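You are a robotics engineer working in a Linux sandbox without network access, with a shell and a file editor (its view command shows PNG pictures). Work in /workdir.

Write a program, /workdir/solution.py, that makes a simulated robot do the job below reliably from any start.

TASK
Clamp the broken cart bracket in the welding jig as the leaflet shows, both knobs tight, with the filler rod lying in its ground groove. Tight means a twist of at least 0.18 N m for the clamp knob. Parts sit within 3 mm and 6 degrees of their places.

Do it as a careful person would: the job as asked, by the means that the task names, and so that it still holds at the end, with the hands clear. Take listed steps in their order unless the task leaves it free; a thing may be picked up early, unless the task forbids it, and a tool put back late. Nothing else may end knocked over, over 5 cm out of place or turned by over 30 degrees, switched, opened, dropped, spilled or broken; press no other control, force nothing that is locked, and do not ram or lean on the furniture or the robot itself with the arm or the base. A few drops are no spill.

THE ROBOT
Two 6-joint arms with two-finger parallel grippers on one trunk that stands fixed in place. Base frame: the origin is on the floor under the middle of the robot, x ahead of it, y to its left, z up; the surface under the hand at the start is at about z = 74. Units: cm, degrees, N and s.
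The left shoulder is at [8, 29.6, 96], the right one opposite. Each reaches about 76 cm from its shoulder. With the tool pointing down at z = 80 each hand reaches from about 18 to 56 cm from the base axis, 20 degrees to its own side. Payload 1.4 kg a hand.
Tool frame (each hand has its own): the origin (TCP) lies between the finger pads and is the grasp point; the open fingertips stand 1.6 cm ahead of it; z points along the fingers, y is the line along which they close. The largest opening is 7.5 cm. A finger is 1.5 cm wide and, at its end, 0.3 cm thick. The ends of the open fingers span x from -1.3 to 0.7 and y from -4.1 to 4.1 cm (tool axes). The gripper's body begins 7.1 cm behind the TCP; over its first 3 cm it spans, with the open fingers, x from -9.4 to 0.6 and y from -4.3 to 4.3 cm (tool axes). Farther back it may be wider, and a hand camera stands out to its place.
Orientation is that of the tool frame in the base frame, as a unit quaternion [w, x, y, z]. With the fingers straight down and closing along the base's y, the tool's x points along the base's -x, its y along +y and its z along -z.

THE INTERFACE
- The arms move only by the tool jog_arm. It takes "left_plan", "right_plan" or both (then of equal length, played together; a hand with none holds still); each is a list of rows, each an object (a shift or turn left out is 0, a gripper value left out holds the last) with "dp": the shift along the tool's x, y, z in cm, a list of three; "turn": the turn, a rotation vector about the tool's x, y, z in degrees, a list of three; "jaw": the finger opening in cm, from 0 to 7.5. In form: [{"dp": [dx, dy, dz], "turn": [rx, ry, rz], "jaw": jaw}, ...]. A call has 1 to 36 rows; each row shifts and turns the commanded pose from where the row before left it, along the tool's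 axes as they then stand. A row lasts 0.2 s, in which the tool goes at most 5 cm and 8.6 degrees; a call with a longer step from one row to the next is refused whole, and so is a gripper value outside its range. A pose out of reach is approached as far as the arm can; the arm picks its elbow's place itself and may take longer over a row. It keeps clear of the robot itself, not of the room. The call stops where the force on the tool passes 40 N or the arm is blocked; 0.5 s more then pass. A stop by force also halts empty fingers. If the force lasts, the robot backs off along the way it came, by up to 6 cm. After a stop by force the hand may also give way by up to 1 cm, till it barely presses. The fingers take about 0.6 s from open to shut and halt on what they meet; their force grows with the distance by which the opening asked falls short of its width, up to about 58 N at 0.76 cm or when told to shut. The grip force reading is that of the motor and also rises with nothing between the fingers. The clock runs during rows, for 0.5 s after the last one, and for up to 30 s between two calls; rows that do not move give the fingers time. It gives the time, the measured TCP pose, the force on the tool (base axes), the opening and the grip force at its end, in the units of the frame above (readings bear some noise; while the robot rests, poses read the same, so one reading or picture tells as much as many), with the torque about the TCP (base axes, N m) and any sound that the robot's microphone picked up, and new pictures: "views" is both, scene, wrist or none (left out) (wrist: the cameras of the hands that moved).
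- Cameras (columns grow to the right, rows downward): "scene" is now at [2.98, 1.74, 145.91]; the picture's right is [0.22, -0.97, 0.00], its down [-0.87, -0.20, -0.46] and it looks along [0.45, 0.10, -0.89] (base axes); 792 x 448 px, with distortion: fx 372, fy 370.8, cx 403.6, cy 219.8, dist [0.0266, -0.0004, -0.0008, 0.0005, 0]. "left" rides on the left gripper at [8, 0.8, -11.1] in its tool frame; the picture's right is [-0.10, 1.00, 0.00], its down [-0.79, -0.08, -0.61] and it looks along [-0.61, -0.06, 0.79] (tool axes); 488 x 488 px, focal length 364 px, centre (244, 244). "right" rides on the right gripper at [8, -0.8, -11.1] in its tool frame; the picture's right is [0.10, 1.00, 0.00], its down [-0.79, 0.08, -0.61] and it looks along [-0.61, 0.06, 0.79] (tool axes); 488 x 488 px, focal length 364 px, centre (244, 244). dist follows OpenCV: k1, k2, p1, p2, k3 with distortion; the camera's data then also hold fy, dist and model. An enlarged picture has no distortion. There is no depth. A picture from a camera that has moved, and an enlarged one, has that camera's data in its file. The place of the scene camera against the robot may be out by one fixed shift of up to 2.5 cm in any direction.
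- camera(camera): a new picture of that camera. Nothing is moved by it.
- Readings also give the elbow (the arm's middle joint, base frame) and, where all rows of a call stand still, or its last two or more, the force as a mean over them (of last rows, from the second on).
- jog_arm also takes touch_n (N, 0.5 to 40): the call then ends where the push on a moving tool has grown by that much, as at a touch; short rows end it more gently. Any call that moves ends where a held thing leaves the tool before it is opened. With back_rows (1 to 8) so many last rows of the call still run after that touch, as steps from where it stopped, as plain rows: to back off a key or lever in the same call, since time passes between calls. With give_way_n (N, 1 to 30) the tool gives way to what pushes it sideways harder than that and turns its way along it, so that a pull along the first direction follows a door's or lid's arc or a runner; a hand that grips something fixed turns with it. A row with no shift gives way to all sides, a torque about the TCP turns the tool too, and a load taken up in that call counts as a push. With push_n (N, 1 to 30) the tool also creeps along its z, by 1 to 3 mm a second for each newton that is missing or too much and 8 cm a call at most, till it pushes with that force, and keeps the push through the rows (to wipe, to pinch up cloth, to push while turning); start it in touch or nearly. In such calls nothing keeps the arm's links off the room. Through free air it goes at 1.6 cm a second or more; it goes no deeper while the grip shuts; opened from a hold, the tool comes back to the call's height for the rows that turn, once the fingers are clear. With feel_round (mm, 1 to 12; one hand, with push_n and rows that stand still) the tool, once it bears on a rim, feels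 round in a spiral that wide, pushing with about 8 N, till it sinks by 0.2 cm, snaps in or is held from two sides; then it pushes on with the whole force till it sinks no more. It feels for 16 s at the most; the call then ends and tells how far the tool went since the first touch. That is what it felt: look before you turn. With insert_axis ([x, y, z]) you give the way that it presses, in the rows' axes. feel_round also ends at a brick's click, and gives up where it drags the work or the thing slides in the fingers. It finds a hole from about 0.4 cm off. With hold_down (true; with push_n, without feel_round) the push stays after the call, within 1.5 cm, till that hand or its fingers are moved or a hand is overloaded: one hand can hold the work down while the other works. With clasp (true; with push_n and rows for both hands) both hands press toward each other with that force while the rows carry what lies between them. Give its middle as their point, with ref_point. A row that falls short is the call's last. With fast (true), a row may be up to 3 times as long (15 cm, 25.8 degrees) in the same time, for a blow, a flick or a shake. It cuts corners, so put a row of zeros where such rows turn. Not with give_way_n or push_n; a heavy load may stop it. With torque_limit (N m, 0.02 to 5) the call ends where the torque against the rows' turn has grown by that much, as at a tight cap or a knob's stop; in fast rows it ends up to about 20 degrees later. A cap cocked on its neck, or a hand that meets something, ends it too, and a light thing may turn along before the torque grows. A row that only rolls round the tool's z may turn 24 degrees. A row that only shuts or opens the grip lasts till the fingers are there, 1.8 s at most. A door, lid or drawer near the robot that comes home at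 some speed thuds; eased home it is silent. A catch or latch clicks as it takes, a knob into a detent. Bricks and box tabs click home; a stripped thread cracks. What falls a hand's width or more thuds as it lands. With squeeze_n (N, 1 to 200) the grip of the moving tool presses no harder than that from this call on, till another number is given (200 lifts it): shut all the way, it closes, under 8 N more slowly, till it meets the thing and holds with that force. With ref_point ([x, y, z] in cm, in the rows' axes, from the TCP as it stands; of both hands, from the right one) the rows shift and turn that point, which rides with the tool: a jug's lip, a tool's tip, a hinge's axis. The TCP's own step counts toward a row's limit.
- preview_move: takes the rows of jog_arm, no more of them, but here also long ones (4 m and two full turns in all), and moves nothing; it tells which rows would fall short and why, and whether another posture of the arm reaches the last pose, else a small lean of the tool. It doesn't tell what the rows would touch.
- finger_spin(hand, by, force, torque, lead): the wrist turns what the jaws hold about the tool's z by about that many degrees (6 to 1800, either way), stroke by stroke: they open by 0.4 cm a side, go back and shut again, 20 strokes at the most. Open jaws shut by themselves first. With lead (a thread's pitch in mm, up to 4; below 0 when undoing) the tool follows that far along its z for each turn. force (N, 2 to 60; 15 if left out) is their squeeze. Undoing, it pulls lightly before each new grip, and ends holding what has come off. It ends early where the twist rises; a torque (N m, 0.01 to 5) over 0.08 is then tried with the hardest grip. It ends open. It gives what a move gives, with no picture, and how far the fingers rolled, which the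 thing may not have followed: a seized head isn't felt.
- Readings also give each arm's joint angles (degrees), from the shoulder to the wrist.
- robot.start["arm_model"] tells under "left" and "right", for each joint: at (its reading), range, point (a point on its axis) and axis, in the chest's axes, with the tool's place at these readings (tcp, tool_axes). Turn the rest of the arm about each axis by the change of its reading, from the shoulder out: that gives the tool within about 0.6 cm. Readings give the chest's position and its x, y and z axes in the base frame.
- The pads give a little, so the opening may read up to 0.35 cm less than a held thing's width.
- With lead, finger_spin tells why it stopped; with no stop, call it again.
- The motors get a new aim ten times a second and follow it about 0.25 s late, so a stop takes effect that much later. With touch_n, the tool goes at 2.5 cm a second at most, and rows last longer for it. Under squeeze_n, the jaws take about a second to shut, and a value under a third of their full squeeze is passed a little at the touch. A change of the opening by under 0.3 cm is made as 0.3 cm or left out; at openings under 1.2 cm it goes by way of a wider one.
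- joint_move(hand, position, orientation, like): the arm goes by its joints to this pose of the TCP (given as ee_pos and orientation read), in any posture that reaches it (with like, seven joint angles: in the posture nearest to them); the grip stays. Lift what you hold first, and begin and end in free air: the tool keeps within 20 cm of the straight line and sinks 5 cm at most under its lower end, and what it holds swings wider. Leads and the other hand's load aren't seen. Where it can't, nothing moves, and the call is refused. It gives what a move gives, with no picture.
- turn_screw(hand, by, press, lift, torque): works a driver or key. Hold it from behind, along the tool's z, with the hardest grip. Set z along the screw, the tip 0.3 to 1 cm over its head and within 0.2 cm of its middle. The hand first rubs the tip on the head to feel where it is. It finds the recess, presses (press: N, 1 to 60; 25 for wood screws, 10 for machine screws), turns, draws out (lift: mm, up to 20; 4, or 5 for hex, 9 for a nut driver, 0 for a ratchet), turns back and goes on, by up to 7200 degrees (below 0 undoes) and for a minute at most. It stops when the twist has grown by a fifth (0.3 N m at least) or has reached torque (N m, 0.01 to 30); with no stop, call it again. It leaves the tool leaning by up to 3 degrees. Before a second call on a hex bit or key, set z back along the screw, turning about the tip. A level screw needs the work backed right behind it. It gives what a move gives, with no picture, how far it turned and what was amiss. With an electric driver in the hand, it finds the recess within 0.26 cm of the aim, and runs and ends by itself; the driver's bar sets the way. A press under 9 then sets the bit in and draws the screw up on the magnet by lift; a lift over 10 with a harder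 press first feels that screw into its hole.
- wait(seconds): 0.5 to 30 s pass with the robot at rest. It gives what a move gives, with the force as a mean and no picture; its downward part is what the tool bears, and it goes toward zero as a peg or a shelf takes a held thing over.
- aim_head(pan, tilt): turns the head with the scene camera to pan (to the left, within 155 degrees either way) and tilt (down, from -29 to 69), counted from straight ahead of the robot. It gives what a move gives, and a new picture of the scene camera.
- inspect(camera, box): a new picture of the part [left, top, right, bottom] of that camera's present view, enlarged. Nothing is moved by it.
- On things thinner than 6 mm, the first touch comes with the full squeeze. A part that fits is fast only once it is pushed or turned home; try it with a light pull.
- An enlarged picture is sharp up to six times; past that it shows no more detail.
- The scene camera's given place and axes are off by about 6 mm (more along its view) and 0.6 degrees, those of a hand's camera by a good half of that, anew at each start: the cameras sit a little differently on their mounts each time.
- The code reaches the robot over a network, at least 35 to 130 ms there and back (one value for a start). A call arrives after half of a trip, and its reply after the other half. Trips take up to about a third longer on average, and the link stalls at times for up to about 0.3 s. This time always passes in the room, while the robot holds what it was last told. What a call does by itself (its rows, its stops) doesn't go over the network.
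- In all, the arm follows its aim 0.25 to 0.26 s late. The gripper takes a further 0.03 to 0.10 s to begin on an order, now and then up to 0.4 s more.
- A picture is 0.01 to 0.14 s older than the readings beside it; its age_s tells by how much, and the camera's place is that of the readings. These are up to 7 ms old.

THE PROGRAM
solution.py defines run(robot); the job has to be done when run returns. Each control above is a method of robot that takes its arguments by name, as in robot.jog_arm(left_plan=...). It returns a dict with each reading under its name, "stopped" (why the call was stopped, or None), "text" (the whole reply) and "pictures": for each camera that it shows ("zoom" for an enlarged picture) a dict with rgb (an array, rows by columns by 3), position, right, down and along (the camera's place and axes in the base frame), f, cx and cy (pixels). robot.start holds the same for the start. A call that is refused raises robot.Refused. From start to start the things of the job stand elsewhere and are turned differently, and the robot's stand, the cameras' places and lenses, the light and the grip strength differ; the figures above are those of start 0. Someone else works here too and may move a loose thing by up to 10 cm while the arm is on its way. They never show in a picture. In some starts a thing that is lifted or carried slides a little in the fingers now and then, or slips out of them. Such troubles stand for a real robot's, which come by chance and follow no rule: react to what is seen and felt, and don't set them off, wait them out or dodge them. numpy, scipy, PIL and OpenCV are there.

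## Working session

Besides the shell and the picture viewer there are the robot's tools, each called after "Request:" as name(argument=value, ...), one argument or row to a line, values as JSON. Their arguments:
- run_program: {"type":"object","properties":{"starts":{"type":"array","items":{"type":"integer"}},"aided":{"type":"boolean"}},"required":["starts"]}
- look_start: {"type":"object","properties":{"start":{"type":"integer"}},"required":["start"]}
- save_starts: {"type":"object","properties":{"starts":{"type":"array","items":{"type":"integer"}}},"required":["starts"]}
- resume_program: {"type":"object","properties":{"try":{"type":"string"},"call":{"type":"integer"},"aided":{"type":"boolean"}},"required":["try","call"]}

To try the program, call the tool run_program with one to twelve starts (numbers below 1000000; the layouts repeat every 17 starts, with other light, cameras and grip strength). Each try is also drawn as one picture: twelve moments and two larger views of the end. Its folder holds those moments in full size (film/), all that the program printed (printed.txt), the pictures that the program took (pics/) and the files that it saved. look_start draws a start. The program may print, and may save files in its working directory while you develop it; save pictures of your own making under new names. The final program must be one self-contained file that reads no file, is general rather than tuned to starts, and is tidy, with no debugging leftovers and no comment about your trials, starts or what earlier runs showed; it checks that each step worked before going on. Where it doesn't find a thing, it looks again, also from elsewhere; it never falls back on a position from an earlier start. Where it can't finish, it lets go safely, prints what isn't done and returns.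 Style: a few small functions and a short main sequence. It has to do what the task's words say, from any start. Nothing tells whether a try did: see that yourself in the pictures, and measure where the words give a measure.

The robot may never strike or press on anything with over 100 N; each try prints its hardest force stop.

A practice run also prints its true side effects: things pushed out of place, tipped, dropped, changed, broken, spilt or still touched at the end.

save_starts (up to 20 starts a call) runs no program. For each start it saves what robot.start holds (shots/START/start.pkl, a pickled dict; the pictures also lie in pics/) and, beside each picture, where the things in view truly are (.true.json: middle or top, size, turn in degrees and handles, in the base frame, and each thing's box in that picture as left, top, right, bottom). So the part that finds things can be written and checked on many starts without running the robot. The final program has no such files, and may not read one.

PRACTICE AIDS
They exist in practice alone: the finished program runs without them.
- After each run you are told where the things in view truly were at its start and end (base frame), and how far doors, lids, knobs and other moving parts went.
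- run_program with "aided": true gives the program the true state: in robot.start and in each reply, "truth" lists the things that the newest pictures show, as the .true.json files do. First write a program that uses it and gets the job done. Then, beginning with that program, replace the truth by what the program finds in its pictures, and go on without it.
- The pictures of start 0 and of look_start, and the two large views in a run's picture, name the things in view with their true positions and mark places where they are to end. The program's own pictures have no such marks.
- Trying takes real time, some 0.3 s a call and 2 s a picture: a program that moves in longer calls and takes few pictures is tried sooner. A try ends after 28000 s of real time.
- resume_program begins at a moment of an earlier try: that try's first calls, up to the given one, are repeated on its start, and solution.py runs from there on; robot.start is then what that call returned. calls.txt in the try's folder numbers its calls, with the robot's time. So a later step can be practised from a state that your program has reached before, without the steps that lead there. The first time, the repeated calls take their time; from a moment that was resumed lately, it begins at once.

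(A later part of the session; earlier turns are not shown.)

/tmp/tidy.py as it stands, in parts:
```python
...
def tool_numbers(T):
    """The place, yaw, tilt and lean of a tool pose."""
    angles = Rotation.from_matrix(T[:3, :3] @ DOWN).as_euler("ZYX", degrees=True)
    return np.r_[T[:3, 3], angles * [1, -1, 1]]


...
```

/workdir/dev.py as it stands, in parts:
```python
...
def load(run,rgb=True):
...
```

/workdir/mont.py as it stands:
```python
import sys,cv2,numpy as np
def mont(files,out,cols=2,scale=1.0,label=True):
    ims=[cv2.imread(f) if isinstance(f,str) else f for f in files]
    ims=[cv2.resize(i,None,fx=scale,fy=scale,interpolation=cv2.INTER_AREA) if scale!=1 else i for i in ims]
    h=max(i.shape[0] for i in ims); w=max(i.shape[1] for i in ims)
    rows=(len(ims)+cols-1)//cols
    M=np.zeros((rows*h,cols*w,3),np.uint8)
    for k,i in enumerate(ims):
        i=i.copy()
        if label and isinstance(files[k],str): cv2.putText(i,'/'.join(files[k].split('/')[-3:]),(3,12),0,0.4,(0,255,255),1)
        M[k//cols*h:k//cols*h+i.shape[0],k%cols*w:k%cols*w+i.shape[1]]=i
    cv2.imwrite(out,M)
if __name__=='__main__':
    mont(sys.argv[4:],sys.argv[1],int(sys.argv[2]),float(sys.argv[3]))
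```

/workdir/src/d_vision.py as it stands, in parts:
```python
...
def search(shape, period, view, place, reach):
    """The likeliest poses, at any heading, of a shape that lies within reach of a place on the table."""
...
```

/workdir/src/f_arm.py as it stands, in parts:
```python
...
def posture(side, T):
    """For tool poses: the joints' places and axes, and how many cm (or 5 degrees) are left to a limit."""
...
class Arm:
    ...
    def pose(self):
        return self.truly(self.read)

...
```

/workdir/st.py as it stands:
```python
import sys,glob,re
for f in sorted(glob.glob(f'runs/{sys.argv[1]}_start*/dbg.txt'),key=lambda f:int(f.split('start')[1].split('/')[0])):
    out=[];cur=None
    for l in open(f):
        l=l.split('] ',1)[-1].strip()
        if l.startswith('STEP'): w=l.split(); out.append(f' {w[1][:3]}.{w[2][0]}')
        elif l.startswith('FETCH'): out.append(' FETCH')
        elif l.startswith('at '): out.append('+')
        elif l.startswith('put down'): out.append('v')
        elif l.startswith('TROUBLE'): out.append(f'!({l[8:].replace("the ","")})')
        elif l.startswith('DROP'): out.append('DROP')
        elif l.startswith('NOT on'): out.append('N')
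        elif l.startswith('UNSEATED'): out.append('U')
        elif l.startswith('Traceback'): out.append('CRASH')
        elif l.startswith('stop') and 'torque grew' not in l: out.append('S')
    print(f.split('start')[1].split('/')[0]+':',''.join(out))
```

Request:
run_program(
  starts=[102,103,104,105,108,109,110,111,112,113,115,116],
)

```text
start 102: the program ran to its end; ended at 985 s after 651 calls; force stops 0; side effects: none; picture: runs/032_start102/film.png
truly, at the start (base frame, cm): backing block middle [31.6, 0.7, 75.0], turned 177.0 degrees; heel bar middle [41.0, -15.5, 75.4], turned -175.0 degrees; locating pin middle [37.3, 23.4, 77.2], turned -73.0 degrees; locating pin middle [38.6, 19.2, 77.2], turned -73.0 degrees; round bracket half middle [57.0, 23.2, 75.0], turned 96.0 degrees; square bracket half middle [63.1, -30.6, 75.0], turned -112.0 degrees; clamp strap middle [37.5, 41.2, 74.5], turned 102.0 degrees; clamp strap middle [24.4, 6.3, 74.5], turned -57.0 degrees; filler rod middle [39.8, -21.3, 75.6], turned -73.0 degrees; clamp knob middle [37.0, -29.0, 75.1], turned 79.0 degrees; clamp knob middle [56.5, -7.3, 75.1], turned -80.0 degrees; pin block middle [37.9, 21.3, 75.1], turned -73.0 degrees; rod rest middle [39.8, -21.3, 74.8], turned -73.0 degrees
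truly, at the end (base frame, cm): backing block middle [42.5, 1.9, 75.4], turned -90.0 degrees; heel bar middle [48.3, 2.0, 77.0], turned -90.0 degrees; locating pin middle [42.5, -6.5, 77.1], turned -90.0 degrees; locating pin middle [42.5, 10.5, 77.1], turned -90.0 degrees; round bracket half middle [42.5, 7.4, 77.4], turned -90.0 degrees; square bracket half middle [42.6, -3.5, 77.4], turned -90.0 degrees; clamp strap middle [45.4, -2.2, 78.9], turned -90.0 degrees; clamp strap middle [45.4, 6.1, 78.9], turned -90.0 degrees; filler rod middle [42.5, 2.0, 78.3], turned -90.0 degrees; clamp knob middle [45.8, 6.2, 80.5], turned 8.0 degrees; clamp knob middle [45.6, -2.1, 80.5], turned 140.0 degrees; drink holder middle [27.5, -48.8, 76.8], turned -90.0 degrees; pin block middle [37.9, 21.3, 75.1], turned -73.0 degrees; console lid middle [36.5, -44.5, 75.2], turned -90.0 degrees; rod rest middle [39.8, -21.3, 74.8], turned -73.0 degrees; ball cup middle [44.5, -40.5, 75.1], turned -90.0 degrees
Done.

start 103: the program ran to its end; ended at 1011 s after 647 calls; force stops 0; side effects: none; picture: runs/032_start103/film.png
truly, at the start (base frame, cm): backing block middle [34.5, 41.8, 75.0], turned -57.0 degrees; heel bar middle [52.0, -17.2, 75.4], turned -43.0 degrees; locating pin middle [56.5, 28.5, 77.2], turned -111.0 degrees; locating pin middle [54.9, 24.4, 77.2], turned -111.0 degrees; round bracket half middle [32.9, 23.3, 75.0], turned 16.0 degrees; square bracket half middle [59.5, 2.6, 75.0], turned -96.0 degrees; clamp strap middle [59.5, 39.5, 74.5], turned -69.0 degrees; clamp strap middle [47.7, 44.7, 74.5], turned -135.0 degrees; filler rod middle [36.2, -10.2, 75.6], turned -77.0 degrees; clamp knob middle [30.1, 10.0, 75.1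], turned 69.0 degrees; clamp knob middle [40.2, -18.6, 75.1], turned -177.0 degrees; rod rest middle [36.2, -10.2, 74.8], turned -77.0 degrees; pin block middle [55.7, 26.4, 75.1], turned -111.0 degrees
truly, at the end (base frame, cm): backing block middle [47.5, 7.0, 75.4], turned -90.0 degrees; heel bar middle [53.3, 7.0, 77.0], turned -90.0 degrees; locating pin middle [47.5, 15.4, 77.1], turned 90.0 degrees; locating pin middle [47.5, -1.5, 77.1], turned 90.0 degrees; round bracket half middle [47.5, 12.3, 77.4], turned -90.0 degrees; square bracket half middle [47.6, 1.5, 77.4], turned -90.0 degrees; clamp strap middle [50.4, 11.1, 78.9], turned -90.0 degrees; clamp strap middle [50.4, 2.8, 78.9], turned -90.0 degrees; filler rod middle [47.5, 6.9, 78.3], turned -90.0 degrees; clamp knob middle [50.8, 11.2, 80.5], turned 6.0 degrees; clamp knob middle [50.7, 2.9, 80.5], turned 83.0 degrees; drink holder middle [32.5, -43.8, 76.8], turned -90.0 degrees; console lid middle [41.5, -39.5, 75.2], turned -90.0 degrees; stem cap middle [31.5, -55.5, 74.7], turned -90.0 degrees; ball cup middle [49.5, -35.5, 75.1], turned -90.0 degrees; rod rest middle [36.2, -10.2, 74.8], turned -78.0 degrees
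Done.

start 104: the program ran to its end; ended at 956 s after 657 calls; force stops 0; side effects: none; picture: runs/032_start104/film.png
truly, at the start (base frame, cm): backing block middle [31.5, 19.5, 75.0], turned 156.0 degrees; heel bar middle [31.5, -31.7, 75.4], turned 99.0 degrees; locating pin middle [54.7, 28.1, 77.2], turned -105.0 degrees; locating pin middle [53.6, 23.9, 77.2], turned -105.0 degrees; round bracket half middle [33.5, 5.9, 75.0], turned -162.0 degrees; square bracket half middle [59.1, -25.6, 75.0], turned -135.0 degrees; clamp strap middle [36.7, 34.3, 74.5], turned 101.0 degrees; clamp strap middle [73.3, 22.4, 74.5], turned -75.0 degrees; filler rod middle [36.8, -13.9, 75.6], turned -93.0 degrees; clamp knob middle [41.6, -20.1, 75.1], turned -123.0 degrees; clamp knob middle [30.7, -4.6, 75.1], turned -19.0 degrees; rod rest middle [36.8, -13.9, 74.8], turned -93.0 degrees; pin block middle [54.1, 26.0, 75.1], turned -105.0 degrees
truly, at the end (base frame, cm): backing block middle [47.6, -3.1, 75.4], turned 90.0 degrees; heel bar middle [53.3, -3.1, 77.0], turned 90.0 degrees; locating pin middle [47.5, -11.5, 77.1], turned 90.0 degrees; locating pin middle [47.5, 5.5, 77.1], turned 90.0 degrees; round bracket half middle [47.6, 2.4, 77.4], turned -90.0 degrees; square bracket half middle [47.6, -8.4, 77.4], turned -90.0 degrees; clamp strap middle [50.4, 1.1, 78.9], turned -90.0 degrees; clamp strap middle [50.4, -7.3, 78.9], turned -90.0 degrees; filler rod middle [47.4, -3.0, 78.3], turned -90.0 degrees; clamp knob middle [50.6, 1.3, 80.5], turned 138.0 degrees; clamp knob middle [50.6, -7.3, 80.5], turned -155.0 degrees; drink holder middle [32.5, -53.8, 76.8], turned -90.0 degrees; rod rest middle [36.8, -13.9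, 74.8], turned -93.0 degrees; console lid middle [41.5, -49.5, 75.2], turned -90.0 degrees
Done.

start 105: the program ran to its end; ended at 1091 s after 803 calls; force stops 0; side effects: none; picture: runs/032_start105/film.png
truly, at the start (base frame, cm): backing block middle [28.0, 4.4, 75.0], turned -136.0 degrees; heel bar middle [56.5, -40.3, 75.4], turned 148.0 degrees; locating pin middle [52.2, 13.6, 77.2], turned -98.0 degrees; locating pin middle [51.6, 9.2, 77.2], turned -98.0 degrees; round bracket half middle [43.4, 25.3, 75.0], turned 110.0 degrees; square bracket half middle [41.1, -31.0, 75.0], turned -55.0 degrees; clamp strap middle [31.8, 26.7, 74.5], turned -150.0 degrees; clamp strap middle [35.5, 2.0, 74.5], turned -175.0 degrees; filler rod middle [30.4, -16.0, 75.6], turned -84.0 degrees; clamp knob middle [53.7, -4.7, 75.1], turned 156.0 degrees; clamp knob middle [21.1, -21.0, 75.1], turned 58.0 degrees; drink holder middle [27.5, -58.8, 76.8], turned -90.0 degrees; console lid middle [36.5, -54.5, 75.2], turned -90.0 degrees; ball cup middle [44.5, -50.5, 75.1], turned -90.0 degrees; ball cup middle [44.5, -57.1, 75.1], turned -90.0 degrees; golf ball middle [52.5, -50.7, 77.0], turned -90.0 degrees
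truly, at the end (base frame, cm): backing block middle [42.5, -8.0, 75.4], turned 89.0 degrees; heel bar middle [48.3, -8.1, 77.0], turned -90.0 degrees; locating pin middle [42.5, -16.5, 77.1], turned -157.0 degrees; locating pin middle [42.5, 0.5, 77.1], turned 90.0 degrees; round bracket half middle [42.6, -2.6, 77.4], turned -90.0 degrees; square bracket half middle [42.5, -13.4, 77.4], turned -91.0 degrees; clamp strap middle [45.4, -3.8, 78.9], turned -91.0 degrees; clamp strap middle [45.4, -12.2, 78.9], turned -91.0 degrees; filler rod middle [42.5, -8.0, 78.3], turned -90.0 degrees; clamp knob middle [45.7, -3.7, 80.5], turned 66.0 degrees; clamp knob middle [45.7, -12.3, 80.5], turned -93.0 degrees; rod rest middle [30.4, -16.0, 74.8], turned -83.0 degrees; drink holder middle [27.5, -58.8, 76.8], turned -90.0 degrees; console lid middle [36.5, -54.5, 75.2], turned -90.0 degrees; ball cup middle [44.5, -50.5, 75.1], turned -90.0 degrees
Done.

start 108: the program ran to its end; ended at 1016 s after 668 calls; force stops 0; side effects: none; picture: runs/032_start108/film.png
truly, at the start (base frame, cm): backing block middle [39.9, 23.0, 75.0], turned -91.0 degrees; heel bar middle [55.5, -23.6, 75.4], turned 105.0 degrees; locating pin middle [51.7, 16.1, 77.2], turned -104.0 degrees; locating pin middle [50.6, 11.8, 77.2], turned -104.0 degrees; round bracket half middle [52.1, 38.1, 75.0], turned -153.0 degrees; square bracket half middle [45.1, -40.6, 75.0], turned 52.0 degrees; clamp strap middle [55.5, 1.6, 74.5], turned 85.0 degrees; clamp strap middle [32.2, 7.4, 74.5], turned 5.0 degrees; filler rod middle [29.1, -24.7, 75.6], turned -126.0 degrees; clamp knob middle [27.7, -2.8, 75.1], turned -72.0 degrees; clamp knob middle [55.7,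 -6.6, 75.1], turned 178.0 degrees; drink holder middle [27.5, -58.8, 76.8], turned -90.0 degrees; console lid middle [36.5, -54.5, 75.2], turned -90.0 degrees; ball cup middle [44.5, -50.5, 75.1], turned -90.0 degrees; rod rest middle [29.1, -24.7, 74.8], turned -126.0 degrees; pin block middle [51.2, 14.0, 75.1], turned -104.0 degrees
truly, at the end (base frame, cm): backing block middle [42.5, -8.0, 75.4], turned -90.0 degrees; heel bar middle [48.3, -8.0, 77.0], turned -90.0 degrees; locating pin middle [42.5, -16.5, 77.1], turned 90.0 degrees; locating pin middle [42.5, 0.5, 77.1], turned 90.0 degrees; round bracket half middle [42.5, -2.6, 77.4], turned -90.0 degrees; square bracket half middle [42.6, -13.4, 77.4], turned -90.0 degrees; clamp strap middle [45.4, -12.2, 78.9], turned -91.0 degrees; clamp strap middle [45.4, -3.8, 78.9], turned -90.0 degrees; filler rod middle [42.5, -8.0, 78.3], turned -90.0 degrees; clamp knob middle [45.6, -3.9, 80.5], turned -161.0 degrees; clamp knob middle [45.7, -12.1, 80.5], turned 68.0 degrees; rod rest middle [29.1, -24.7, 74.8], turned -126.0 degrees; drink holder middle [27.5, -58.8, 76.8], turned -90.0 degrees; console lid middle [36.5, -54.5, 75.2], turned -90.0 degrees; ball cup middle [44.5, -50.5, 75.1], turned -90.0 degrees
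Done.

start 109: the program ran to its end; ended at 957 s after 623 calls; force stops 0; side effects: none; picture: runs/032_start109/film.png
truly, at the start (base frame, cm): backing block middle [39.3, 11.4, 75.0], turned 173.0 degrees; heel bar middle [50.5, -29.6, 75.4], turned 6.0 degrees; locating pin middle [56.2, 33.6, 77.2], turned -91.0 degrees; locating pin middle [56.1, 29.2, 77.2], turned -91.0 degrees; round bracket half middle [45.9, 24.3, 75.0], turned -77.0 degrees; square bracket half middle [62.0, -28.1, 75.0], turned -95.0 degrees; clamp strap middle [34.4, 21.3, 74.5], turned -85.0 degrees; clamp strap middle [36.0, -6.4, 74.5], turned 53.0 degrees; filler rod middle [38.3, -15.8, 75.6], turned -113.0 degrees; clamp knob middle [32.0, 7.0, 75.1], turned -83.0 degrees; clamp knob middle [30.0, -13.5, 75.1], turned -164.0 degrees; drink holder middle [32.5, -53.8, 76.8], turned -90.0 degrees; console lid middle [41.5, -49.5, 75.2], turned -90.0 degrees; ball cup middle [49.5, -45.5, 75.1], turned -90.0 degrees; ball cup middle [49.5, -52.1, 75.1], turned -90.0 degrees; stem cap middle [31.5, -65.5, 74.7], turned -90.0 degrees
truly, at the end (base frame, cm): backing block middle [47.4, -3.0, 75.4], turned -90.0 degrees; heel bar middle [53.3, -3.0, 77.0], turned 90.0 degrees; locating pin middle [47.5, 5.5, 77.1], turned -90.0 degrees; locating pin middle [47.6, -11.5, 77.1], turned -90.0 degrees; round bracket half middle [47.5, 2.3, 77.4], turned -91.0 degrees; square bracket half middle [47.6, -8.5, 77.4], turned -90.0 degrees; clamp strap middle [50.4, 1.1, 78.9], turned -90.0 degrees; clamp strap middle [50.4, -7.3, 78.9], turned -90.0 degrees; filler rod middle [47.5, -3.1, 78.3], turned -90.0 degrees; clamp knob middle [50.6, 1.3,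 80.5], turned 142.0 degrees; clamp knob middle [50.8, -7.1, 80.5], turned 62.0 degrees; drink holder middle [32.5, -53.8, 76.8], turned -90.0 degrees; rod rest middle [38.3, -15.8, 74.8], turned -113.0 degrees; console lid middle [41.5, -49.5, 75.2], turned -90.0 degrees; ball cup middle [49.5, -45.5, 75.1], turned -90.0 degrees
Done.

start 110: the program ran to its end; ended at 1252 s after 782 calls; force stops 0; side effects: none; picture: runs/032_start110/film.png
truly, at the start (base frame, cm): backing block middle [60.4, 22.3, 75.0], turned 121.0 degrees; heel bar middle [63.8, -17.6, 75.4], turned -94.0 degrees; locating pin middle [53.4, 35.9, 77.2], turned -90.0 degrees; locating pin middle [53.4, 31.5, 77.2], turned -90.0 degrees; round bracket half middle [40.8, 30.0, 75.0], turned 165.0 degrees; square bracket half middle [61.7, -2.9, 75.0], turned -62.0 degrees; clamp strap middle [31.6, 44.6, 74.5], turned 85.0 degrees; clamp strap middle [51.6, 47.0, 74.5], turned 111.0 degrees; filler rod middle [37.1, -18.0, 75.6], turned -52.0 degrees; clamp knob middle [62.9, -33.2, 75.1], turned -101.0 degrees; clamp knob middle [47.6, -19.6, 75.1], turned -123.0 degrees; drink holder middle [32.5, -48.8, 76.8], turned -90.0 degrees; console lid middle [41.5, -44.5, 75.2], turned -90.0 degrees; ball cup middle [49.5, -40.5, 75.1], turned -90.0 degrees; ball cup middle [49.5, -47.1, 75.1], turned -90.0 degrees; stem cap middle [31.5, -60.5, 74.7], turned -90.0 degrees
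truly, at the end (base frame, cm): backing block middle [47.5, 2.0, 75.4], turned 91.0 degrees; heel bar middle [53.3, 1.9, 77.0], turned 90.0 degrees; locating pin middle [47.5, 10.5, 77.1], turned -91.0 degrees; locating pin middle [47.5, -6.5, 77.1], turned -90.0 degrees; round bracket half middle [47.5, 7.4, 77.4], turned -90.0 degrees; square bracket half middle [47.6, -3.4, 77.4], turned -90.0 degrees; clamp strap middle [50.4, -2.2, 78.9], turned -90.0 degrees; clamp strap middle [50.4, 6.2, 78.9], turned -90.0 degrees; filler rod middle [47.5, 2.0, 78.3], turned -90.0 degrees; clamp knob middle [50.6, -2.1, 80.5], turned 138.0 degrees; clamp knob middle [50.6, 6.2, 80.5], turned 147.0 degrees; drink holder middle [32.5, -48.8, 76.8], turned -90.0 degrees; rod rest middle [37.0, -18.0, 74.8], turned -52.0 degrees; console lid middle [41.5, -44.5, 75.2], turned -90.0 degrees; ball cup middle [49.5, -40.5, 75.1], turned -90.0 degrees; pin block middle [53.3, 33.7, 75.1], turned -90.0 degrees
Done.

start 111: the program ran to its end; ended at 1012 s after 657 calls; force stops 0; side effects: none; picture: runs/032_start111/film.png
truly, at the start (base frame, cm): backing block middle [54.7, -2.6, 75.0], turned 31.0 degrees; heel bar middle [52.5, -41.4, 75.4], turned -21.0 degrees; locating pin middle [42.8, 17.4, 77.2], turned -66.0 degrees; locating pin middle [44.6, 13.4, 77.2], turned -66.0 degrees; round bracket half middle [33.6, 24.2, 75.0], turned -3.0 degrees; square bracket half middle [28.9, -36.1, 75.0], turned 160.0 degrees; clamp strap middle [64.3, 17.1, 74.5], turned -14.0 degrees; clamp strap middle [28.9, 13.4, 74.5], turned -153.0 degrees; filler rod middle [40.3, -32.9, 75.6], turned -59.0 degrees; clamp knob middle [26.2, -15.9, 75.1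], turned 27.0 degrees; clamp knob middle [45.4, -26.2, 75.1], turned -98.0 degrees; pin block middle [43.7, 15.4, 75.1], turned -66.0 degrees; rod rest middle [40.3, -32.9, 74.8], turned -59.0 degrees
truly, at the end (base frame, cm): backing block middle [42.5, -8.0, 75.4], turned 90.0 degrees; heel bar middle [48.3, -8.1, 77.0], turned 90.0 degrees; locating pin middle [42.5, 0.5, 77.1], turned -90.0 degrees; locating pin middle [42.5, -16.5, 77.1], turned -90.0 degrees; round bracket half middle [42.6, -2.6, 77.4], turned -90.0 degrees; square bracket half middle [42.6, -13.6, 77.4], turned -91.0 degrees; clamp strap middle [45.4, -12.2, 78.9], turned -90.0 degrees; clamp strap middle [45.4, -3.8, 78.9], turned -90.0 degrees; filler rod middle [42.6, -8.1, 78.2], turned -90.0 degrees; clamp knob middle [45.8, -3.9, 80.5], turned -58.0 degrees; clamp knob middle [45.6, -12.2, 80.5], turned 152.0 degrees; rod rest middle [40.3, -32.9, 74.8], turned -59.0 degrees; drink holder middle [27.5, -58.8, 76.8], turned -90.0 degrees; console lid middle [36.5, -54.5, 75.2], turned -90.0 degrees; pin block middle [43.7, 15.4, 75.1], turned -66.0 degrees; ball cup middle [44.5, -50.5, 75.1], turned -90.0 degrees
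Done.

start 112: the program ran to its end; ended at 1057 s after 694 calls; force stops 0; side effects: none; picture: runs/032_start112/film.png
truly, at the start (base frame, cm): backing block middle [31.6, 8.5, 75.0], turned 62.0 degrees; locating pin middle [55.8, 24.7, 77.2], turned -103.0 degrees; locating pin middle [54.8, 20.5, 77.2], turned -103.0 degrees; round bracket half middle [32.9, 24.5, 75.0], turned 105.0 degrees; square bracket half middle [53.7, -29.7, 75.0], turned 59.0 degrees; clamp strap middle [44.8, 41.3, 74.5], turned -96.0 degrees; clamp strap middle [53.7, 14.6, 74.5], turned -84.0 degrees; filler rod middle [35.3, -15.5, 75.6], turned -68.0 degrees; clamp knob middle [35.8, -7.6, 75.1], turned 141.0 degrees; clamp knob middle [42.8, -33.2, 75.1], turned -99.0 degrees; rod rest middle [35.3, -15.5, 74.8], turned -68.0 degrees; pin block middle [55.3, 22.6, 75.1], turned -103.0 degrees
truly, at the end (base frame, cm): backing block middle [47.5, -3.0, 75.4], turned -90.0 degrees; heel bar middle [53.3, -3.0, 77.0], turned -90.0 degrees; locating pin middle [47.5, 5.5, 77.1], turned 90.0 degrees; locating pin middle [47.5, -11.5, 77.1], turned 112.0 degrees; round bracket half middle [47.5, 2.4, 77.4], turned -90.0 degrees; square bracket half middle [47.5, -8.4, 77.4], turned -91.0 degrees; clamp strap middle [50.4, 1.2, 78.9], turned -91.0 degrees; clamp strap middle [50.4, -7.2, 78.9], turned -90.0 degrees; filler rod middle [47.4, -3.0, 78.3], turned -90.0 degrees; clamp knob middle [50.8, 1.2, 80.5], turned 8.0 degrees; clamp knob middle [50.6, -7.2, 80.5], turned 155.0 degrees; rod rest middle [35.3, -15.5, 74.8], turned -68.0 degrees; drink holder middle [32.5, -53.8, 76.8], turned -90.0 degrees; console lid middle [41.5, -49.5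, 75.2], turned -90.0 degrees; ball cup middle [49.5, -45.5, 75.1], turned -90.0 degrees
Done.

start 113: the program ran to its end; ended at 929 s after 593 calls; force stops 0; side effects: none; picture: runs/032_start113/film.png
truly, at the start (base frame, cm): backing block middle [56.1, 3.5, 75.0], turned 56.0 degrees; heel bar middle [27.4, 9.0, 75.4], turned 59.0 degrees; round bracket half middle [31.6, 32.8, 75.0], turned -129.0 degrees; square bracket half middle [30.0, -25.2, 75.0], turned -112.0 degrees; clamp strap middle [35.0, 12.7, 74.5], turned 9.0 degrees; clamp strap middle [47.0, 25.8, 74.5], turned -53.0 degrees; filler rod middle [34.7, -9.5, 75.6], turned -64.0 degrees; clamp knob middle [24.8, -15.5, 75.1], turned -101.0 degrees; clamp knob middle [53.0, -19.9, 75.1], turned -7.0 degrees; rod rest middle [34.7, -9.5, 74.8], turned -64.0 degrees; ball cup middle [44.5, -35.5, 75.1], turned -90.0 degrees; console lid middle [36.5, -39.5, 75.2], turned -90.0 degrees
truly, at the end (base frame, cm): backing block middle [42.5, 7.0, 75.4], turned 90.0 degrees; heel bar middle [48.3, 7.0, 77.0], turned 90.0 degrees; locating pin middle [42.5, 15.5, 77.1], turned 90.0 degrees; locating pin middle [42.5, -1.5, 77.1], turned 90.0 degrees; round bracket half middle [42.6, 12.4, 77.4], turned -90.0 degrees; square bracket half middle [42.5, 1.5, 77.4], turned -90.0 degrees; clamp strap middle [45.4, 2.7, 78.9], turned -90.0 degrees; clamp strap middle [45.4, 11.2, 78.9], turned -90.0 degrees; filler rod middle [42.6, 7.0, 78.2], turned -90.0 degrees; clamp knob middle [45.6, 11.2, 80.5], turned 145.0 degrees; clamp knob middle [45.6, 2.7, 80.5], turned -144.0 degrees; drink holder middle [27.5, -43.8, 76.8], turned -90.0 degrees; console lid middle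 [36.5, -39.5, 75.2], turned -90.0 degrees; ball cup middle [44.5, -35.5, 75.1], turned -90.0 degrees; stem cap middle [26.5, -55.5, 74.7], turned -90.0 degrees; ball cup middle [44.5, -42.1, 75.1], turned -90.0 degrees
Done.

start 115: the program ran to its end; ended at 1550 s after 985 calls; force stops 0; side effects: none; picture: runs/032_start115/film.png
truly, at the start (base frame, cm): backing block middle [36.0, 11.5, 75.0], turned -6.0 degrees; heel bar middle [55.7, -26.8, 75.4], turned 36.0 degrees; locating pin middle [64.2, 24.6, 77.2], turned -91.0 degrees; locating pin middle [64.1, 20.2, 77.2], turned -91.0 degrees; round bracket half middle [52.8, 35.6, 75.0], turned 85.0 degrees; square bracket half middle [41.9, -22.7, 75.0], turned 15.0 degrees; clamp strap middle [46.4, 23.4, 74.5], turned 26.0 degrees; clamp strap middle [37.3, 21.3, 74.5], turned -59.0 degrees; filler rod middle [42.3, -12.5, 75.6], turned -54.0 degrees; clamp knob middle [75.7, -21.7, 75.1], turned 129.0 degrees; clamp knob middle [39.7, 2.4, 75.1], turned -84.0 degrees; drink holder middle [37.5, -48.8, 76.8], turned -90.0 degrees; console lid middle [46.5, -44.5, 75.2], turned -90.0 degrees; stem cap middle [36.5, -60.5, 74.7], turned -90.0 degrees; ball cup middle [54.5, -40.5, 75.1], turned -90.0 degrees; ball cup middle [54.5, -47.1, 75.1], turned -90.0 degrees
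truly, at the end (base frame, cm): backing block middle [52.5, 2.0, 75.4], turned 89.0 degrees; heel bar middle [58.3, 2.0, 77.0], turned -90.0 degrees; locating pin middle [52.5, -6.5, 77.1], turned -90.0 degrees; locating pin middle [52.5, 10.5, 77.1], turned -91.0 degrees; round bracket half middle [52.6, 7.5, 77.4], turned -90.0 degrees; square bracket half middle [52.6, -3.4, 77.4], turned -91.0 degrees; clamp strap middle [55.3, -2.2, 78.9], turned -90.0 degrees; clamp strap middle [55.4, 6.2, 78.9], turned -91.0 degrees; filler rod middle [51.8, 2.0, 78.3], turned -91.0 degrees; clamp knob middle [55.6, -2.1, 80.5], turned 133.0 degrees; clamp knob middle [55.6, 6.2, 80.5], turned 151.0 degrees; drink holder middle [37.5, -48.8, 76.8], turned -90.0 degrees; rod rest middle [42.3, -12.4, 74.8], turned -54.0 degrees; console lid middle [46.5, -44.5, 75.2], turned -90.0 degrees
Not done (the fingers missed the rod): rod

start 116: the program ran to its end; ended at 923 s after 602 calls; force stops 0; side effects: none; picture: runs/032_start116/film.png
truly, at the start (base frame, cm): backing block middle [58.1, 13.4, 75.0], turned -37.0 degrees; heel bar middle [57.2, -38.7, 75.4], turned 91.0 degrees; locating pin middle [54.4, 22.3, 77.2], turned -101.0 degrees; round bracket half middle [39.9, 11.9, 75.0], turned 130.0 degrees; square bracket half middle [50.8, -28.1, 75.0], turned -105.0 degrees; clamp strap middle [44.5, 23.2, 74.5], turned -145.0 degrees; clamp strap middle [32.9, 25.4, 74.5], turned -29.0 degrees; filler rod middle [35.8, -12.9, 75.6], turned -59.0 degrees; clamp knob middle [46.6, -42.8, 75.1], turned 67.0 degrees; clamp knob middle [31.2, -35.7, 75.1], turned 71.0 degrees; rod rest middle [35.8, -12.9, 74.8], turned -59.0 degrees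; pin block middle [54.8, 24.4, 75.1], turned -101.0 degrees
truly, at the end (base frame, cm): backing block middle [47.5, -8.0, 75.4], turned -90.0 degrees; heel bar middle [53.3, -8.1, 77.0], turned -90.0 degrees; locating pin middle [47.5, -16.6, 77.1], turned 90.0 degrees; locating pin middle [47.5, 0.4, 77.1], turned 91.0 degrees; round bracket half middle [47.5, -2.7, 77.4], turned -90.0 degrees; square bracket half middle [47.6, -13.6, 77.4], turned -90.0 degrees; clamp strap middle [50.4, -3.9, 78.9], turned -90.0 degrees; clamp strap middle [50.4, -12.2, 78.9], turned -90.0 degrees; filler rod middle [47.5, -8.1, 78.2], turned -90.0 degrees; clamp knob middle [50.8, -12.2, 80.5], turned -1.0 degrees; clamp knob middle [50.8, -3.8, 80.5], turned -2.0 degrees; rod rest middle [35.8, -12.9, 74.8], turned -59.0 degrees; drink holder middle [32.5, -58.8, 76.8], turned -90.0 degrees; console lid middle [41.5, -54.5, 75.2], turned -90.0 degrees
Done.
```

```bash
cd /workdir; python3 st.py 032 | sed 's/!(a part slipped out of fingers)//g'; awk '/STEP rod/{f=1} f' runs/032_start115/dbg.txt | grep -v travel | cut -c1-220
```

```text
102:  blo.l+ pin.l+ pin.l+ hee.r+ rou.l+ squ.rv squ.r+ str.l+ str.lv str.r+ kno.r+ kno.r+ rod.r+
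103:  blo.l+ pin.l+ pin.l+ hee.l+ rou.l+ squ.r++ str.l+ str.lv str.l+ kno.l+ kno.r+ rod.l+
104:  blo.r+ pin.l+ pin.l+ hee.l+ rou.r+ squ.r+ str.lv str.r+ str.l+ kno.r+ kno.r+ rod.r+
105:  blo.r+ pin.lv pin.r+ pin.l+ hee.r+ rou.l+ squ.r+ str.l+ pus.l str.l+ kno.r+ kno.lv kno.r+ rod.r+
108:  blo.l+ pin.l+ pin.l+ hee.r!(heel is not where it was) hee.r+ rou.lv rou.r+ squ.r+ str.r+ str.lv str.r+ kno.r+ kno.r+ rod.r+
109:  blo.l+ pin.l+ pin.l+ hee.r+ rou.l+ squ.rv squ.r+ str.l+ str.r+ kno.r+ kno.r+ rod.r+
110:  blo.l+ pin.l+ pin.l+ hee.rSDROP hee.rv hee.l+ rou.l+ squ.l!(square is not where it was) squ.lv squ.r+ str.lv str.l+ str.lv str.r+ kno.r+ kno.rv kno.r+ rod.r+
111:  blo.l+ pin.r+ pin.l+ hee.r+ rou.l!(round is not where it was) rou.l+ squ.r+ str.l+ str.lv str.r+ kno.r+ kno.r+ rod.r+
112:  blo.r+ pin.lv pin.r+ pin.l+ hee.rv hee.r+ rou.l+ squ.r+ str.l+ str.l+ kno.r+ kno.r+ rod.r+
113:  blo.l+ pin.l+ pin.l+ hee.l+ rou.l+ squ.r+ str.l+ str.r+ kno.r+ kno.r+ rod.r+
115:  blo.l+ pin.l+ pin.l+ hee.rv hee.l+ rou.l+ squ.r+ str.l+ str.lv str.r+ kno.l+ kno.r!(knob is not where it was) kno.r!(knob is not where it was) kno.rv kno.r+ rod.r+ rod.l!(fingers missed rod) rod.lDROP rod.r!(fingers missed rod) rod.r!(fingers missed rod) rod.l!(fingers missed rod)
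116:  blo.l+ pin.l++ pin.l+ hee.r+ rou.l+ squ.r+ str.l+ str.r+ kno.r+ kno.r+ rod.r+
[795 1372s] STEP rod right 0.65 [ 41.93 -13.29  77.12  36.56  35.    -0.  ] [51.95  1.9  80.13  0.47 35.    0.  ] twist 0.00 [-0.75  0.    1.71] 2.30
[798 1377s]    locate rod 0.55 [-0.18 -0.28 -0.33 -0.13  0.16  0.48] d124
[800 1378s]    locate rod 0.60 [-0.09  0.38 -0.01 -0.01 -0.04  0.07] d125
[803 1380s]    gripped 0.34 0.50 0.50 [-0.01 -0.02 -0.36 -0.06  0.08  0.03] [-0.9 -0.4 -0.3]
[808 1387s]    measure 0.67 slid [ 0.43 -1.02  1.03 -0.06  0.04  0.36] hand [-0.15  2.54  0.23  0.16  0.2   0.17] d126 d127
[808 1387s]       miss [-0.1  -1.24  0.61  8.66 -0.17 -2.3 ] 8.68
[810 1390s]       miss [-0.33  1.73  0.37 -0.16 -0.19 -0.19] 0.26
[812 1391s]       miss [-0.54  2.25 -0.02 -0.1  -0.09 -0.16] 0.13
[814 1393s]       miss [ 0.23  0.24 -0.04 -0.01  0.04 -0.11] 0.04
[815 1395s]       sink 0.68 [-0.15  0.1   0.07 -0.07  0.03 -0.59] [0.6 0.5 0.8] [-0.01  0.   -0.01]
[816 1395s]       at [-0.46  1.15 -0.24  0.03 -0.06 -0.14]
[817 1397s]       sink -0.12 [ 0.03 -0.   -0.11  0.02 -0.03  0.  ] [0.2 0.  1. ] [-0.02 -0.01  0.  ]
[818 1398s]       down [-0.46  1.16 -0.24  0.03 -0.06 -0.22]
[825 1405s] SEATED rod 0.72 [ 0.67 -0.43 -0.3  -0.37  0.03  0.07] d128 d129 d130
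[842 1427s]    examined rod [53.5  2.  75. ] 0.94 [52.33  1.94 78.03] [0. 0. 1.] -0.31 17 d131 d132 d133
[844 1429s] STEP rod left 0.31 [51.65  1.94 80.09  0.17 30.    0.  ] [52.02  1.9  80.17  0.47 30.    0.  ] twist 0.00 [-0.68  0.    1.75] 2.30
[847 1433s]    locate rod 0.55 [-0.01  0.4  -0.32 -0.1   0.15 -0.14] d134
[849 1435s]    locate rod 0.69 [-0.04  0.67  0.3  -0.1   0.2   0.16] d135
[852 1441s]    gripped 0.00 0.50 0.50 [-0.16  0.17  0.01  0.09 -0.01  0.13] [-0.5  1.1  7.9]
[853 1444s] TROUBLE the fingers missed the rod
[874 1470s]    examined rod [54.  2. 75.] 0.96 [52.38  1.93 78.04] [0.   0.01 1.  ] -0.31 17 d136 d137 d138
[876 1472s] STEP rod left 0.31 [51.7   1.93 80.09  0.16 30.    0.  ] [52.02  1.9  80.17  0.47 30.    0.  ] twist 0.00 [ 0.68 -0.    1.75] 2.30
[879 1477s]    locate rod 0.61 [-0.02  0.51 -0.26 -0.16  0.19 -0.13] d139
[881 1479s]    locate rod 0.67 [-0.05  0.49  0.04 -0.13 -0.05  0.1 ] d140
[884 1484s]    gripped 0.23 0.50 0.50 [ 0.34 -0.14 -0.16  0.09 -0.05  0.19] [-0.6  1.5  4.6]
[885 1486s]    DROP rod 0.19 [51.5   2.17 82.64 -0.14 28.99  0.09]
[885 1486s] TROUBLE a part slipped out of the fingers
[906 1517s]    examined rod [53.75  2.   75.  ] 0.96 [51.74  1.93 78.02] [0. 0. 1.] -0.32 16 d141 d142 d143
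[908 1519s] STEP rod right 0.73 [50.91  1.93 80.01  0.2  40.    0.  ] [51.88  1.9  80.09  0.47 40.   -0.  ] twist 0.00 [-0.82  0.    1.67] 2.30
[911 1523s]    locate rod 0.60 [ 0.02  0.53 -0.33 -0.25 -0.11 -0.13] d144
[913 1525s]    locate rod 0.69 [ 0.02  0.32  0.04 -0.15 -0.17  0.14] d145
[916 1530s]    gripped 0.00 0.50 0.50 [-0.39  0.09  0.15  0.13  0.14  0.11] [-2.1 -1.3  5.9]
[917 1532s] TROUBLE the fingers missed the rod
[938 1560s]    examined rod [53.5  2.  75. ] 0.96 [51.81  1.93 78.03] [-0. -0.  1.] -0.31 17 d146 d147 d148
[940 1563s] STEP rod right 0.73 [50.99  1.93 80.01  0.16 40.    0.  ] [51.88  1.9  80.09  0.47 40.   -0.  ] twist 0.00 [ 0.82 -0.    1.67] 2.30
[943 1567s]    locate rod 0.63 [ 0.02  0.45 -0.33 -0.21 -0.1  -0.15] d149
[945 1569s]    locate rod 0.66 [ 0.01  0.52 -0.22 -0.12 -0.28  0.16] d150
[948 1574s]    gripped 0.00 0.50 0.50 [ 0.1   0.2   0.15  0.14 -0.05  0.12] [-1.3  0.7  2.4]
[949 1575s] TROUBLE the fingers missed the rod
[970 1603s]    examined rod [53.5  2.  75. ] 0.95 [51.83  1.93 78.03] [ 0. -0.  1.] -0.31 17 d151 d152 d153
[972 1605s] STEP rod left 1.29 [51.15  1.93 80.09  0.17 30.    0.  ] [52.02  1.9  80.17  0.47 30.    0.  ] twist 0.00 [-0.68  0.    1.75] 2.30
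[975 1609s]    locate rod 0.70 [-0.01  0.19 -0.32 -0.11  0.21 -0.18] d154
[977 1610s]    locate rod 0.67 [-0.06  0.72  0.18 -0.01  0.15  0.15] d155
[980 1615s]    gripped 0.00 0.50 0.50 [-0.05  0.13 -0.15  0.08 -0.    0.19] [-0.5  0.9  4.4]
[981 1617s] TROUBLE the fingers missed the rod
[985 1621s] spent {'camera': (173, 110), 'jog_arm': (478, 836), 'aim_head': (1, 2), 'inspect': (142, 115), 'preview_move': (191, 115)}
```

```bash
cd /workdir; python3 mont.py v/a.jpg 3 0.9 runs/032_start115/d{126,127,129,128,134,135}.jpg
```

```text
(no output)
```

View /workdir/v/a.jpg

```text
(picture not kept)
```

```bash
cd /workdir; python3 - <<'E'
import glob,re,numpy as np
np.set_printoptions(precision=2,suppress=True,linewidth=200)
G=[]
for f in sorted(glob.glob('runs/03[12]*/dbg.txt')):
    for l in open(f):
        m=re.search(r'examined (\w+) \[.*?\] ([\d.]+) \[(.*?)\] \[(.*?)\] (-?[\d.]+)',l)
        if m and float(m.group(2))>0.64: G.append((float(m.group(5)),m.group(1),f.split('/')[1],m.group(3),m.group(4)))
for g in sorted(G)[:14]: print(g)
print(len(G),np.percentile([g[0] for g in G],[25,50,75,95,100]))
E
awk '/STEP knob right/{f=1} /STEP rod/{f=0} f' runs/032_start115/dbg.txt | grep -v -E "travel|swing|miss |sink" | cut -c1-220 | head -24; grep -B8 -A8 "STEP push" runs/032_start105/dbg.txt | cut -c1-220
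```

```text
(-1.57, 'pin', '031_start11', '59.41 38.48 74.75', '-0.01 -0.    1.  ')
(-1.44, 'heel', '031_start9', '48.43 -7.46 75.7 ', ' 0.02 -0.    1.  ')
(-0.32, 'rod', '032_start115', '51.74  1.93 78.02', '0. 0. 1.')
(-0.31, 'rod', '032_start115', '51.81  1.93 78.03', '-0. -0.  1.')
(-0.31, 'rod', '032_start115', '51.83  1.93 78.03', ' 0. -0.  1.')
(-0.31, 'rod', '032_start115', '52.33  1.94 78.03', '0. 0. 1.')
(-0.31, 'rod', '032_start115', '52.38  1.93 78.04', '0.   0.01 1.  ')
(-0.19, 'rod', '031_start11', ' 36.99 -10.09  75.51', '-0.  0.  1.')
(-0.19, 'rod', '031_start9', ' 40.44 -33.02  75.52', '-0.02 -0.02  1.  ')
(-0.19, 'strap', '031_start4', '33.97 -1.29 73.85', '-0.01 -0.02  1.  ')
(-0.17, 'rod', '031_start12', '31.85 -8.06 73.86', '0.01 0.02 1.  ')
(-0.16, 'square', '031_start5', ' 41.33 -19.48  73.95', '-0.03  0.01  1.  ')
(-0.15, 'pin', '031_start12', '40.56 14.68 74.53', ' 1.    0.01 -0.03')
(-0.15, 'pin', '031_start9', '62.57 16.07 74.64', ' 1.   -0.05 -0.02')
57 [-0.08  0.06  0.16  0.31  0.36]
[579 954s] STEP knob right 11.28 [ 74.76 -22.2   76.69   2.55  58.     0.  ] [40.   -4.01 76.69 90.   58.    0.  ] twist 0.00 [ 0.12 -1.01  2.69] 5.21
[582 959s]    locate knob 0.54 [0.17 0.49 2.17 0.48 0.2  0.01] d095
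[584 960s]    locate knob 0.07 [-0.    0.07  0.08 -0.03 -0.02 -0.15] d096
[584 960s] TROUBLE the knob is not where it was
[592 968s]    found knob 0.64 (array([ 76.42, -21.93]), -10)
[607 1007s]    examined knob [ 78.  -22.5  75. ] 0.76 [ 75.77 -22.02  74.05] [-0.02 -0.01  1.  ] 0.03 17 d097 d098 d099
[610 1012s]    examined knob [ 42.75 -50.75  75.  ] 0.48 [ 41.34 -48.85  75.51] [ 0.99 -0.13  0.  ] -0.16 9 d100
[623 1035s]    examined knob [53.8   1.92 75.  ] 0.43 [ 76.39 -21.88  73.91] [-0.01 -0.01  1.  ] -0.10 58 d101 d102 d103
[625 1058s] STEP knob right 11.26 [ 74.8  -22.21  76.69   3.83  58.     0.  ] [37.45  5.07 76.69 18.   58.    0.  ] twist 0.00 [-0.92 -0.43  2.69] 5.21
[628 1062s]    locate knob 0.53 [ 0.02  0.58  1.55  0.55  0.13 -0.03] d104
[630 1063s]    locate knob 0.21 [ 1.    0.17 -3.47 -0.32  0.3  -0.38] d105
[630 1063s] TROUBLE the knob is not where it was
[638 1071s]    found knob 0.63 (array([ 76.43, -21.92]), 58)
[653 1105s]    examined knob [ 78.  -22.5  75. ] 0.76 [ 75.72 -22.08  74.08] [ 0.01 -0.03  1.  ] 0.06 17 d106 d107 d108
[666 1128s]    examined knob [53.8   1.92 75.  ] 0.44 [ 76.38 -21.87  73.87] [-0.01  0.01  1.  ] -0.15 59 d109 d110 d111
[668 1155s] STEP knob right 12.13 [ 74.4  -22.24  76.69   2.34  58.     0.  ] [38.5  -4.36 76.69 90.   58.    0.  ] twist 0.00 [ 0.12 -1.36  2.69] 5.21
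[671 1160s]    locate knob 0.55 [-0.14  0.6   2.73  0.39  0.16  0.02] d112
[673 1162s]    locate knob 0.54 [ 0.16  0.42  3.91  0.11 -0.24 -0.16] d113
[676 1165s]    gripped 3.23 3.41 3.41 [ 0.06 -0.21  0.11 -0.26  0.06 -0.01] [-0.2 -1.2  2.4]
[680 1174s]    put down 0.58 [ 0.   -0.28 -0.03  0.01 -0.12  0.21] d114
[692 1187s]    found knob 0.79 (array([39.13, -2.41]), -5)
[694 1191s] STEP knob right 0.79 [38.5  -2.95 76.62 49.3  40.   -0.  ] [55.46 -3.02 82.72 66.47 40.    0.  ] twist 0.00 [-0.58 -0.59  2.62] 5.21
[697 1195s]    locate knob 0.58 [-0.35  0.13 -0.98 -0.14  0.18  0.51] d115
[699 1196s]    locate knob 0.58 [-0.26  0.07 -0.28 -0.02 -0.02  0.03] d116
[353 545s]       sink 0.93 [-0.12 -0.22 -0.03  0.04 -0.05 -0.55] [-3.1  1.2  0.8] [-0.03 -0.02 -0.01]
[354 546s]       at [-0.35 -0.2  -0.16  0.05 -0.07 -0.26]
[355 547s]       sink 0.55 [ 0.12  0.22  0.03 -0.05  0.06 -0.7 ] [-1.6  0.9 -1. ] [0.02 0.04 0.01]
[356 548s]       sink 0.55 [-0.   -0.11 -0.   -0.   -0.   -0.45] [ 0.1 -0.8 -0.9] [-0.01  0.    0.05]
[357 549s]       sink 0.55 [-0.11 -0.11 -0.03 -0.01 -0.01 -0.38] [-3.1  0.9  2.1] [-0.04 -0.08  0.01]
[358 550s]       down [-0.32 -0.27  0.08 -0.   -0.04  0.02]
[360 553s]    travel left [ 22.  32. 107. -25.  36.   0.] hits 0 3 cruise 107.00
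[365 558s] SEATED strap 0.83 [-0.57 -0.52 -0.56  0.06 -0.01  0.01] d069 d070 d071
[370 584s] STEP push left 5.36 [ 37.13  -2.71  76.   -85.78  30.    -0.  ] [-0.37  4.99  0.  ]
[370 585s]    travel left [ 37.13  -2.71  79.7  -85.78  30.    -0.  ] hits 0 3 cruise 84.12
[373 589s]    locate strap 0.74 [ 0.49  0.1  -0.39 -0.19  0.16  0.31] d072
[375 591s]    locate strap 0.62 [0.06 0.15 0.27 0.1  0.08 0.02] d073
[378 597s]    travel left [ 22.  32. 107. -25.  36.   0.] hits 0 3 cruise 107.00
[386 604s] STEP strap left 1.58 [ 36.9    8.84  75.82 -90.67  40.     0.  ] [ 44.27 -12.75  80.24  -0.59  40.     0.  ] twist 0.00 [-2.62  0.    1.82] 3.96
[386 605s]    travel left [ 36.9    8.84  79.62 -90.67  40.     0.  ] hits 0 3 cruise 79.62
[389 609s]    locate strap 0.81 [ 0.65  0.22 -0.95 -0.15  0.07  0.56] d074
[391 611s]    locate strap 0.80 [-0.05  0.25 -0.09  0.03  0.05  0.  ] d075
```

```bash
cd /workdir; python3 mont.py v/a.jpg 3 0.7 runs/032_start115/d{095,104,112,096,105,113}.jpg; python3 - <<'E'
from dev import *
L=load('032_start115',False)
for n in (580,581,583,627,629,670,672,674,675):
    e=L[n]
    if e[0]=='jog_arm':
        r=e[2]; w,x,y,z=r['right_orientation']; T=pose(r['right_ee_pos'],Rotation.from_quat([x,y,z,w]).as_matrix())
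        print(n,len(e[1]['right_plan']),tool_numbers(T),posture(-1,T)[2].round(2),r['right_joint angles'],r['right_wrist_force'],r['clock'])
E
```

```text
581 29 [ 75.26 -21.93  79.32   9.3   54.39  -4.79] 0.86 [7.5, 78.7, 0.0, 34.9, 12.0, 93.3, -1.1] [4.6, 0.5, -0.5] 843.7
583 4 [ 75.75 -21.96  76.84   9.33  53.68  -3.44] 0.16 [7.0, 87.2, 0.0, 22.7, 16.3, 91.6, -1.4] [3.0, 0.3, -1.2] 845.4
627 29 [ 75.41 -21.74  79.26  10.35  54.03  -4.39] 0.6 [7.4, 80.4, 0.0, 31.3, 14.2, 91.9, -1.8] [4.1, 0.3, -1.4] 942.4
629 4 [ 76.44 -21.99  78.14  10.88  55.89  -4.09] 0.18 [6.8, 86.1, 0.0, 23.6, 14.3, 90.7, -2.2] [2.8, 0.6, -1.0] 944.0
670 29 [ 75.   -21.57  79.44   9.21  54.4   -4.61] 1.07 [7.8, 77.4, 0.0, 37.3, 10.8, 93.5, -0.8] [4.6, 1.7, -2.3] 1037.1
672 4 [ 75.67 -22.01  77.86   9.92  54.59  -3.7 ] 0.54 [7.0, 82.4, 0.0, 30.8, 12.1, 91.4, -1.8] [1.8, 0.9, 0.0] 1038.7
674 4 [ 76.07 -22.31  75.89  14.75  55.05  -3.95] 0.25 [5.8, 87.3, 0.0, 25.6, 11.9, 86.6, -5.1] [1.0, 0.2, 0.2] 1040.3
675 2 [ 75.66 -22.4   75.35  14.47  53.89  -3.64] 0.29 [5.8, 87.4, 0.0, 25.9, 12.8, 86.6, -5.1] [3.3, 0.5, -1.9] 1041.4
```

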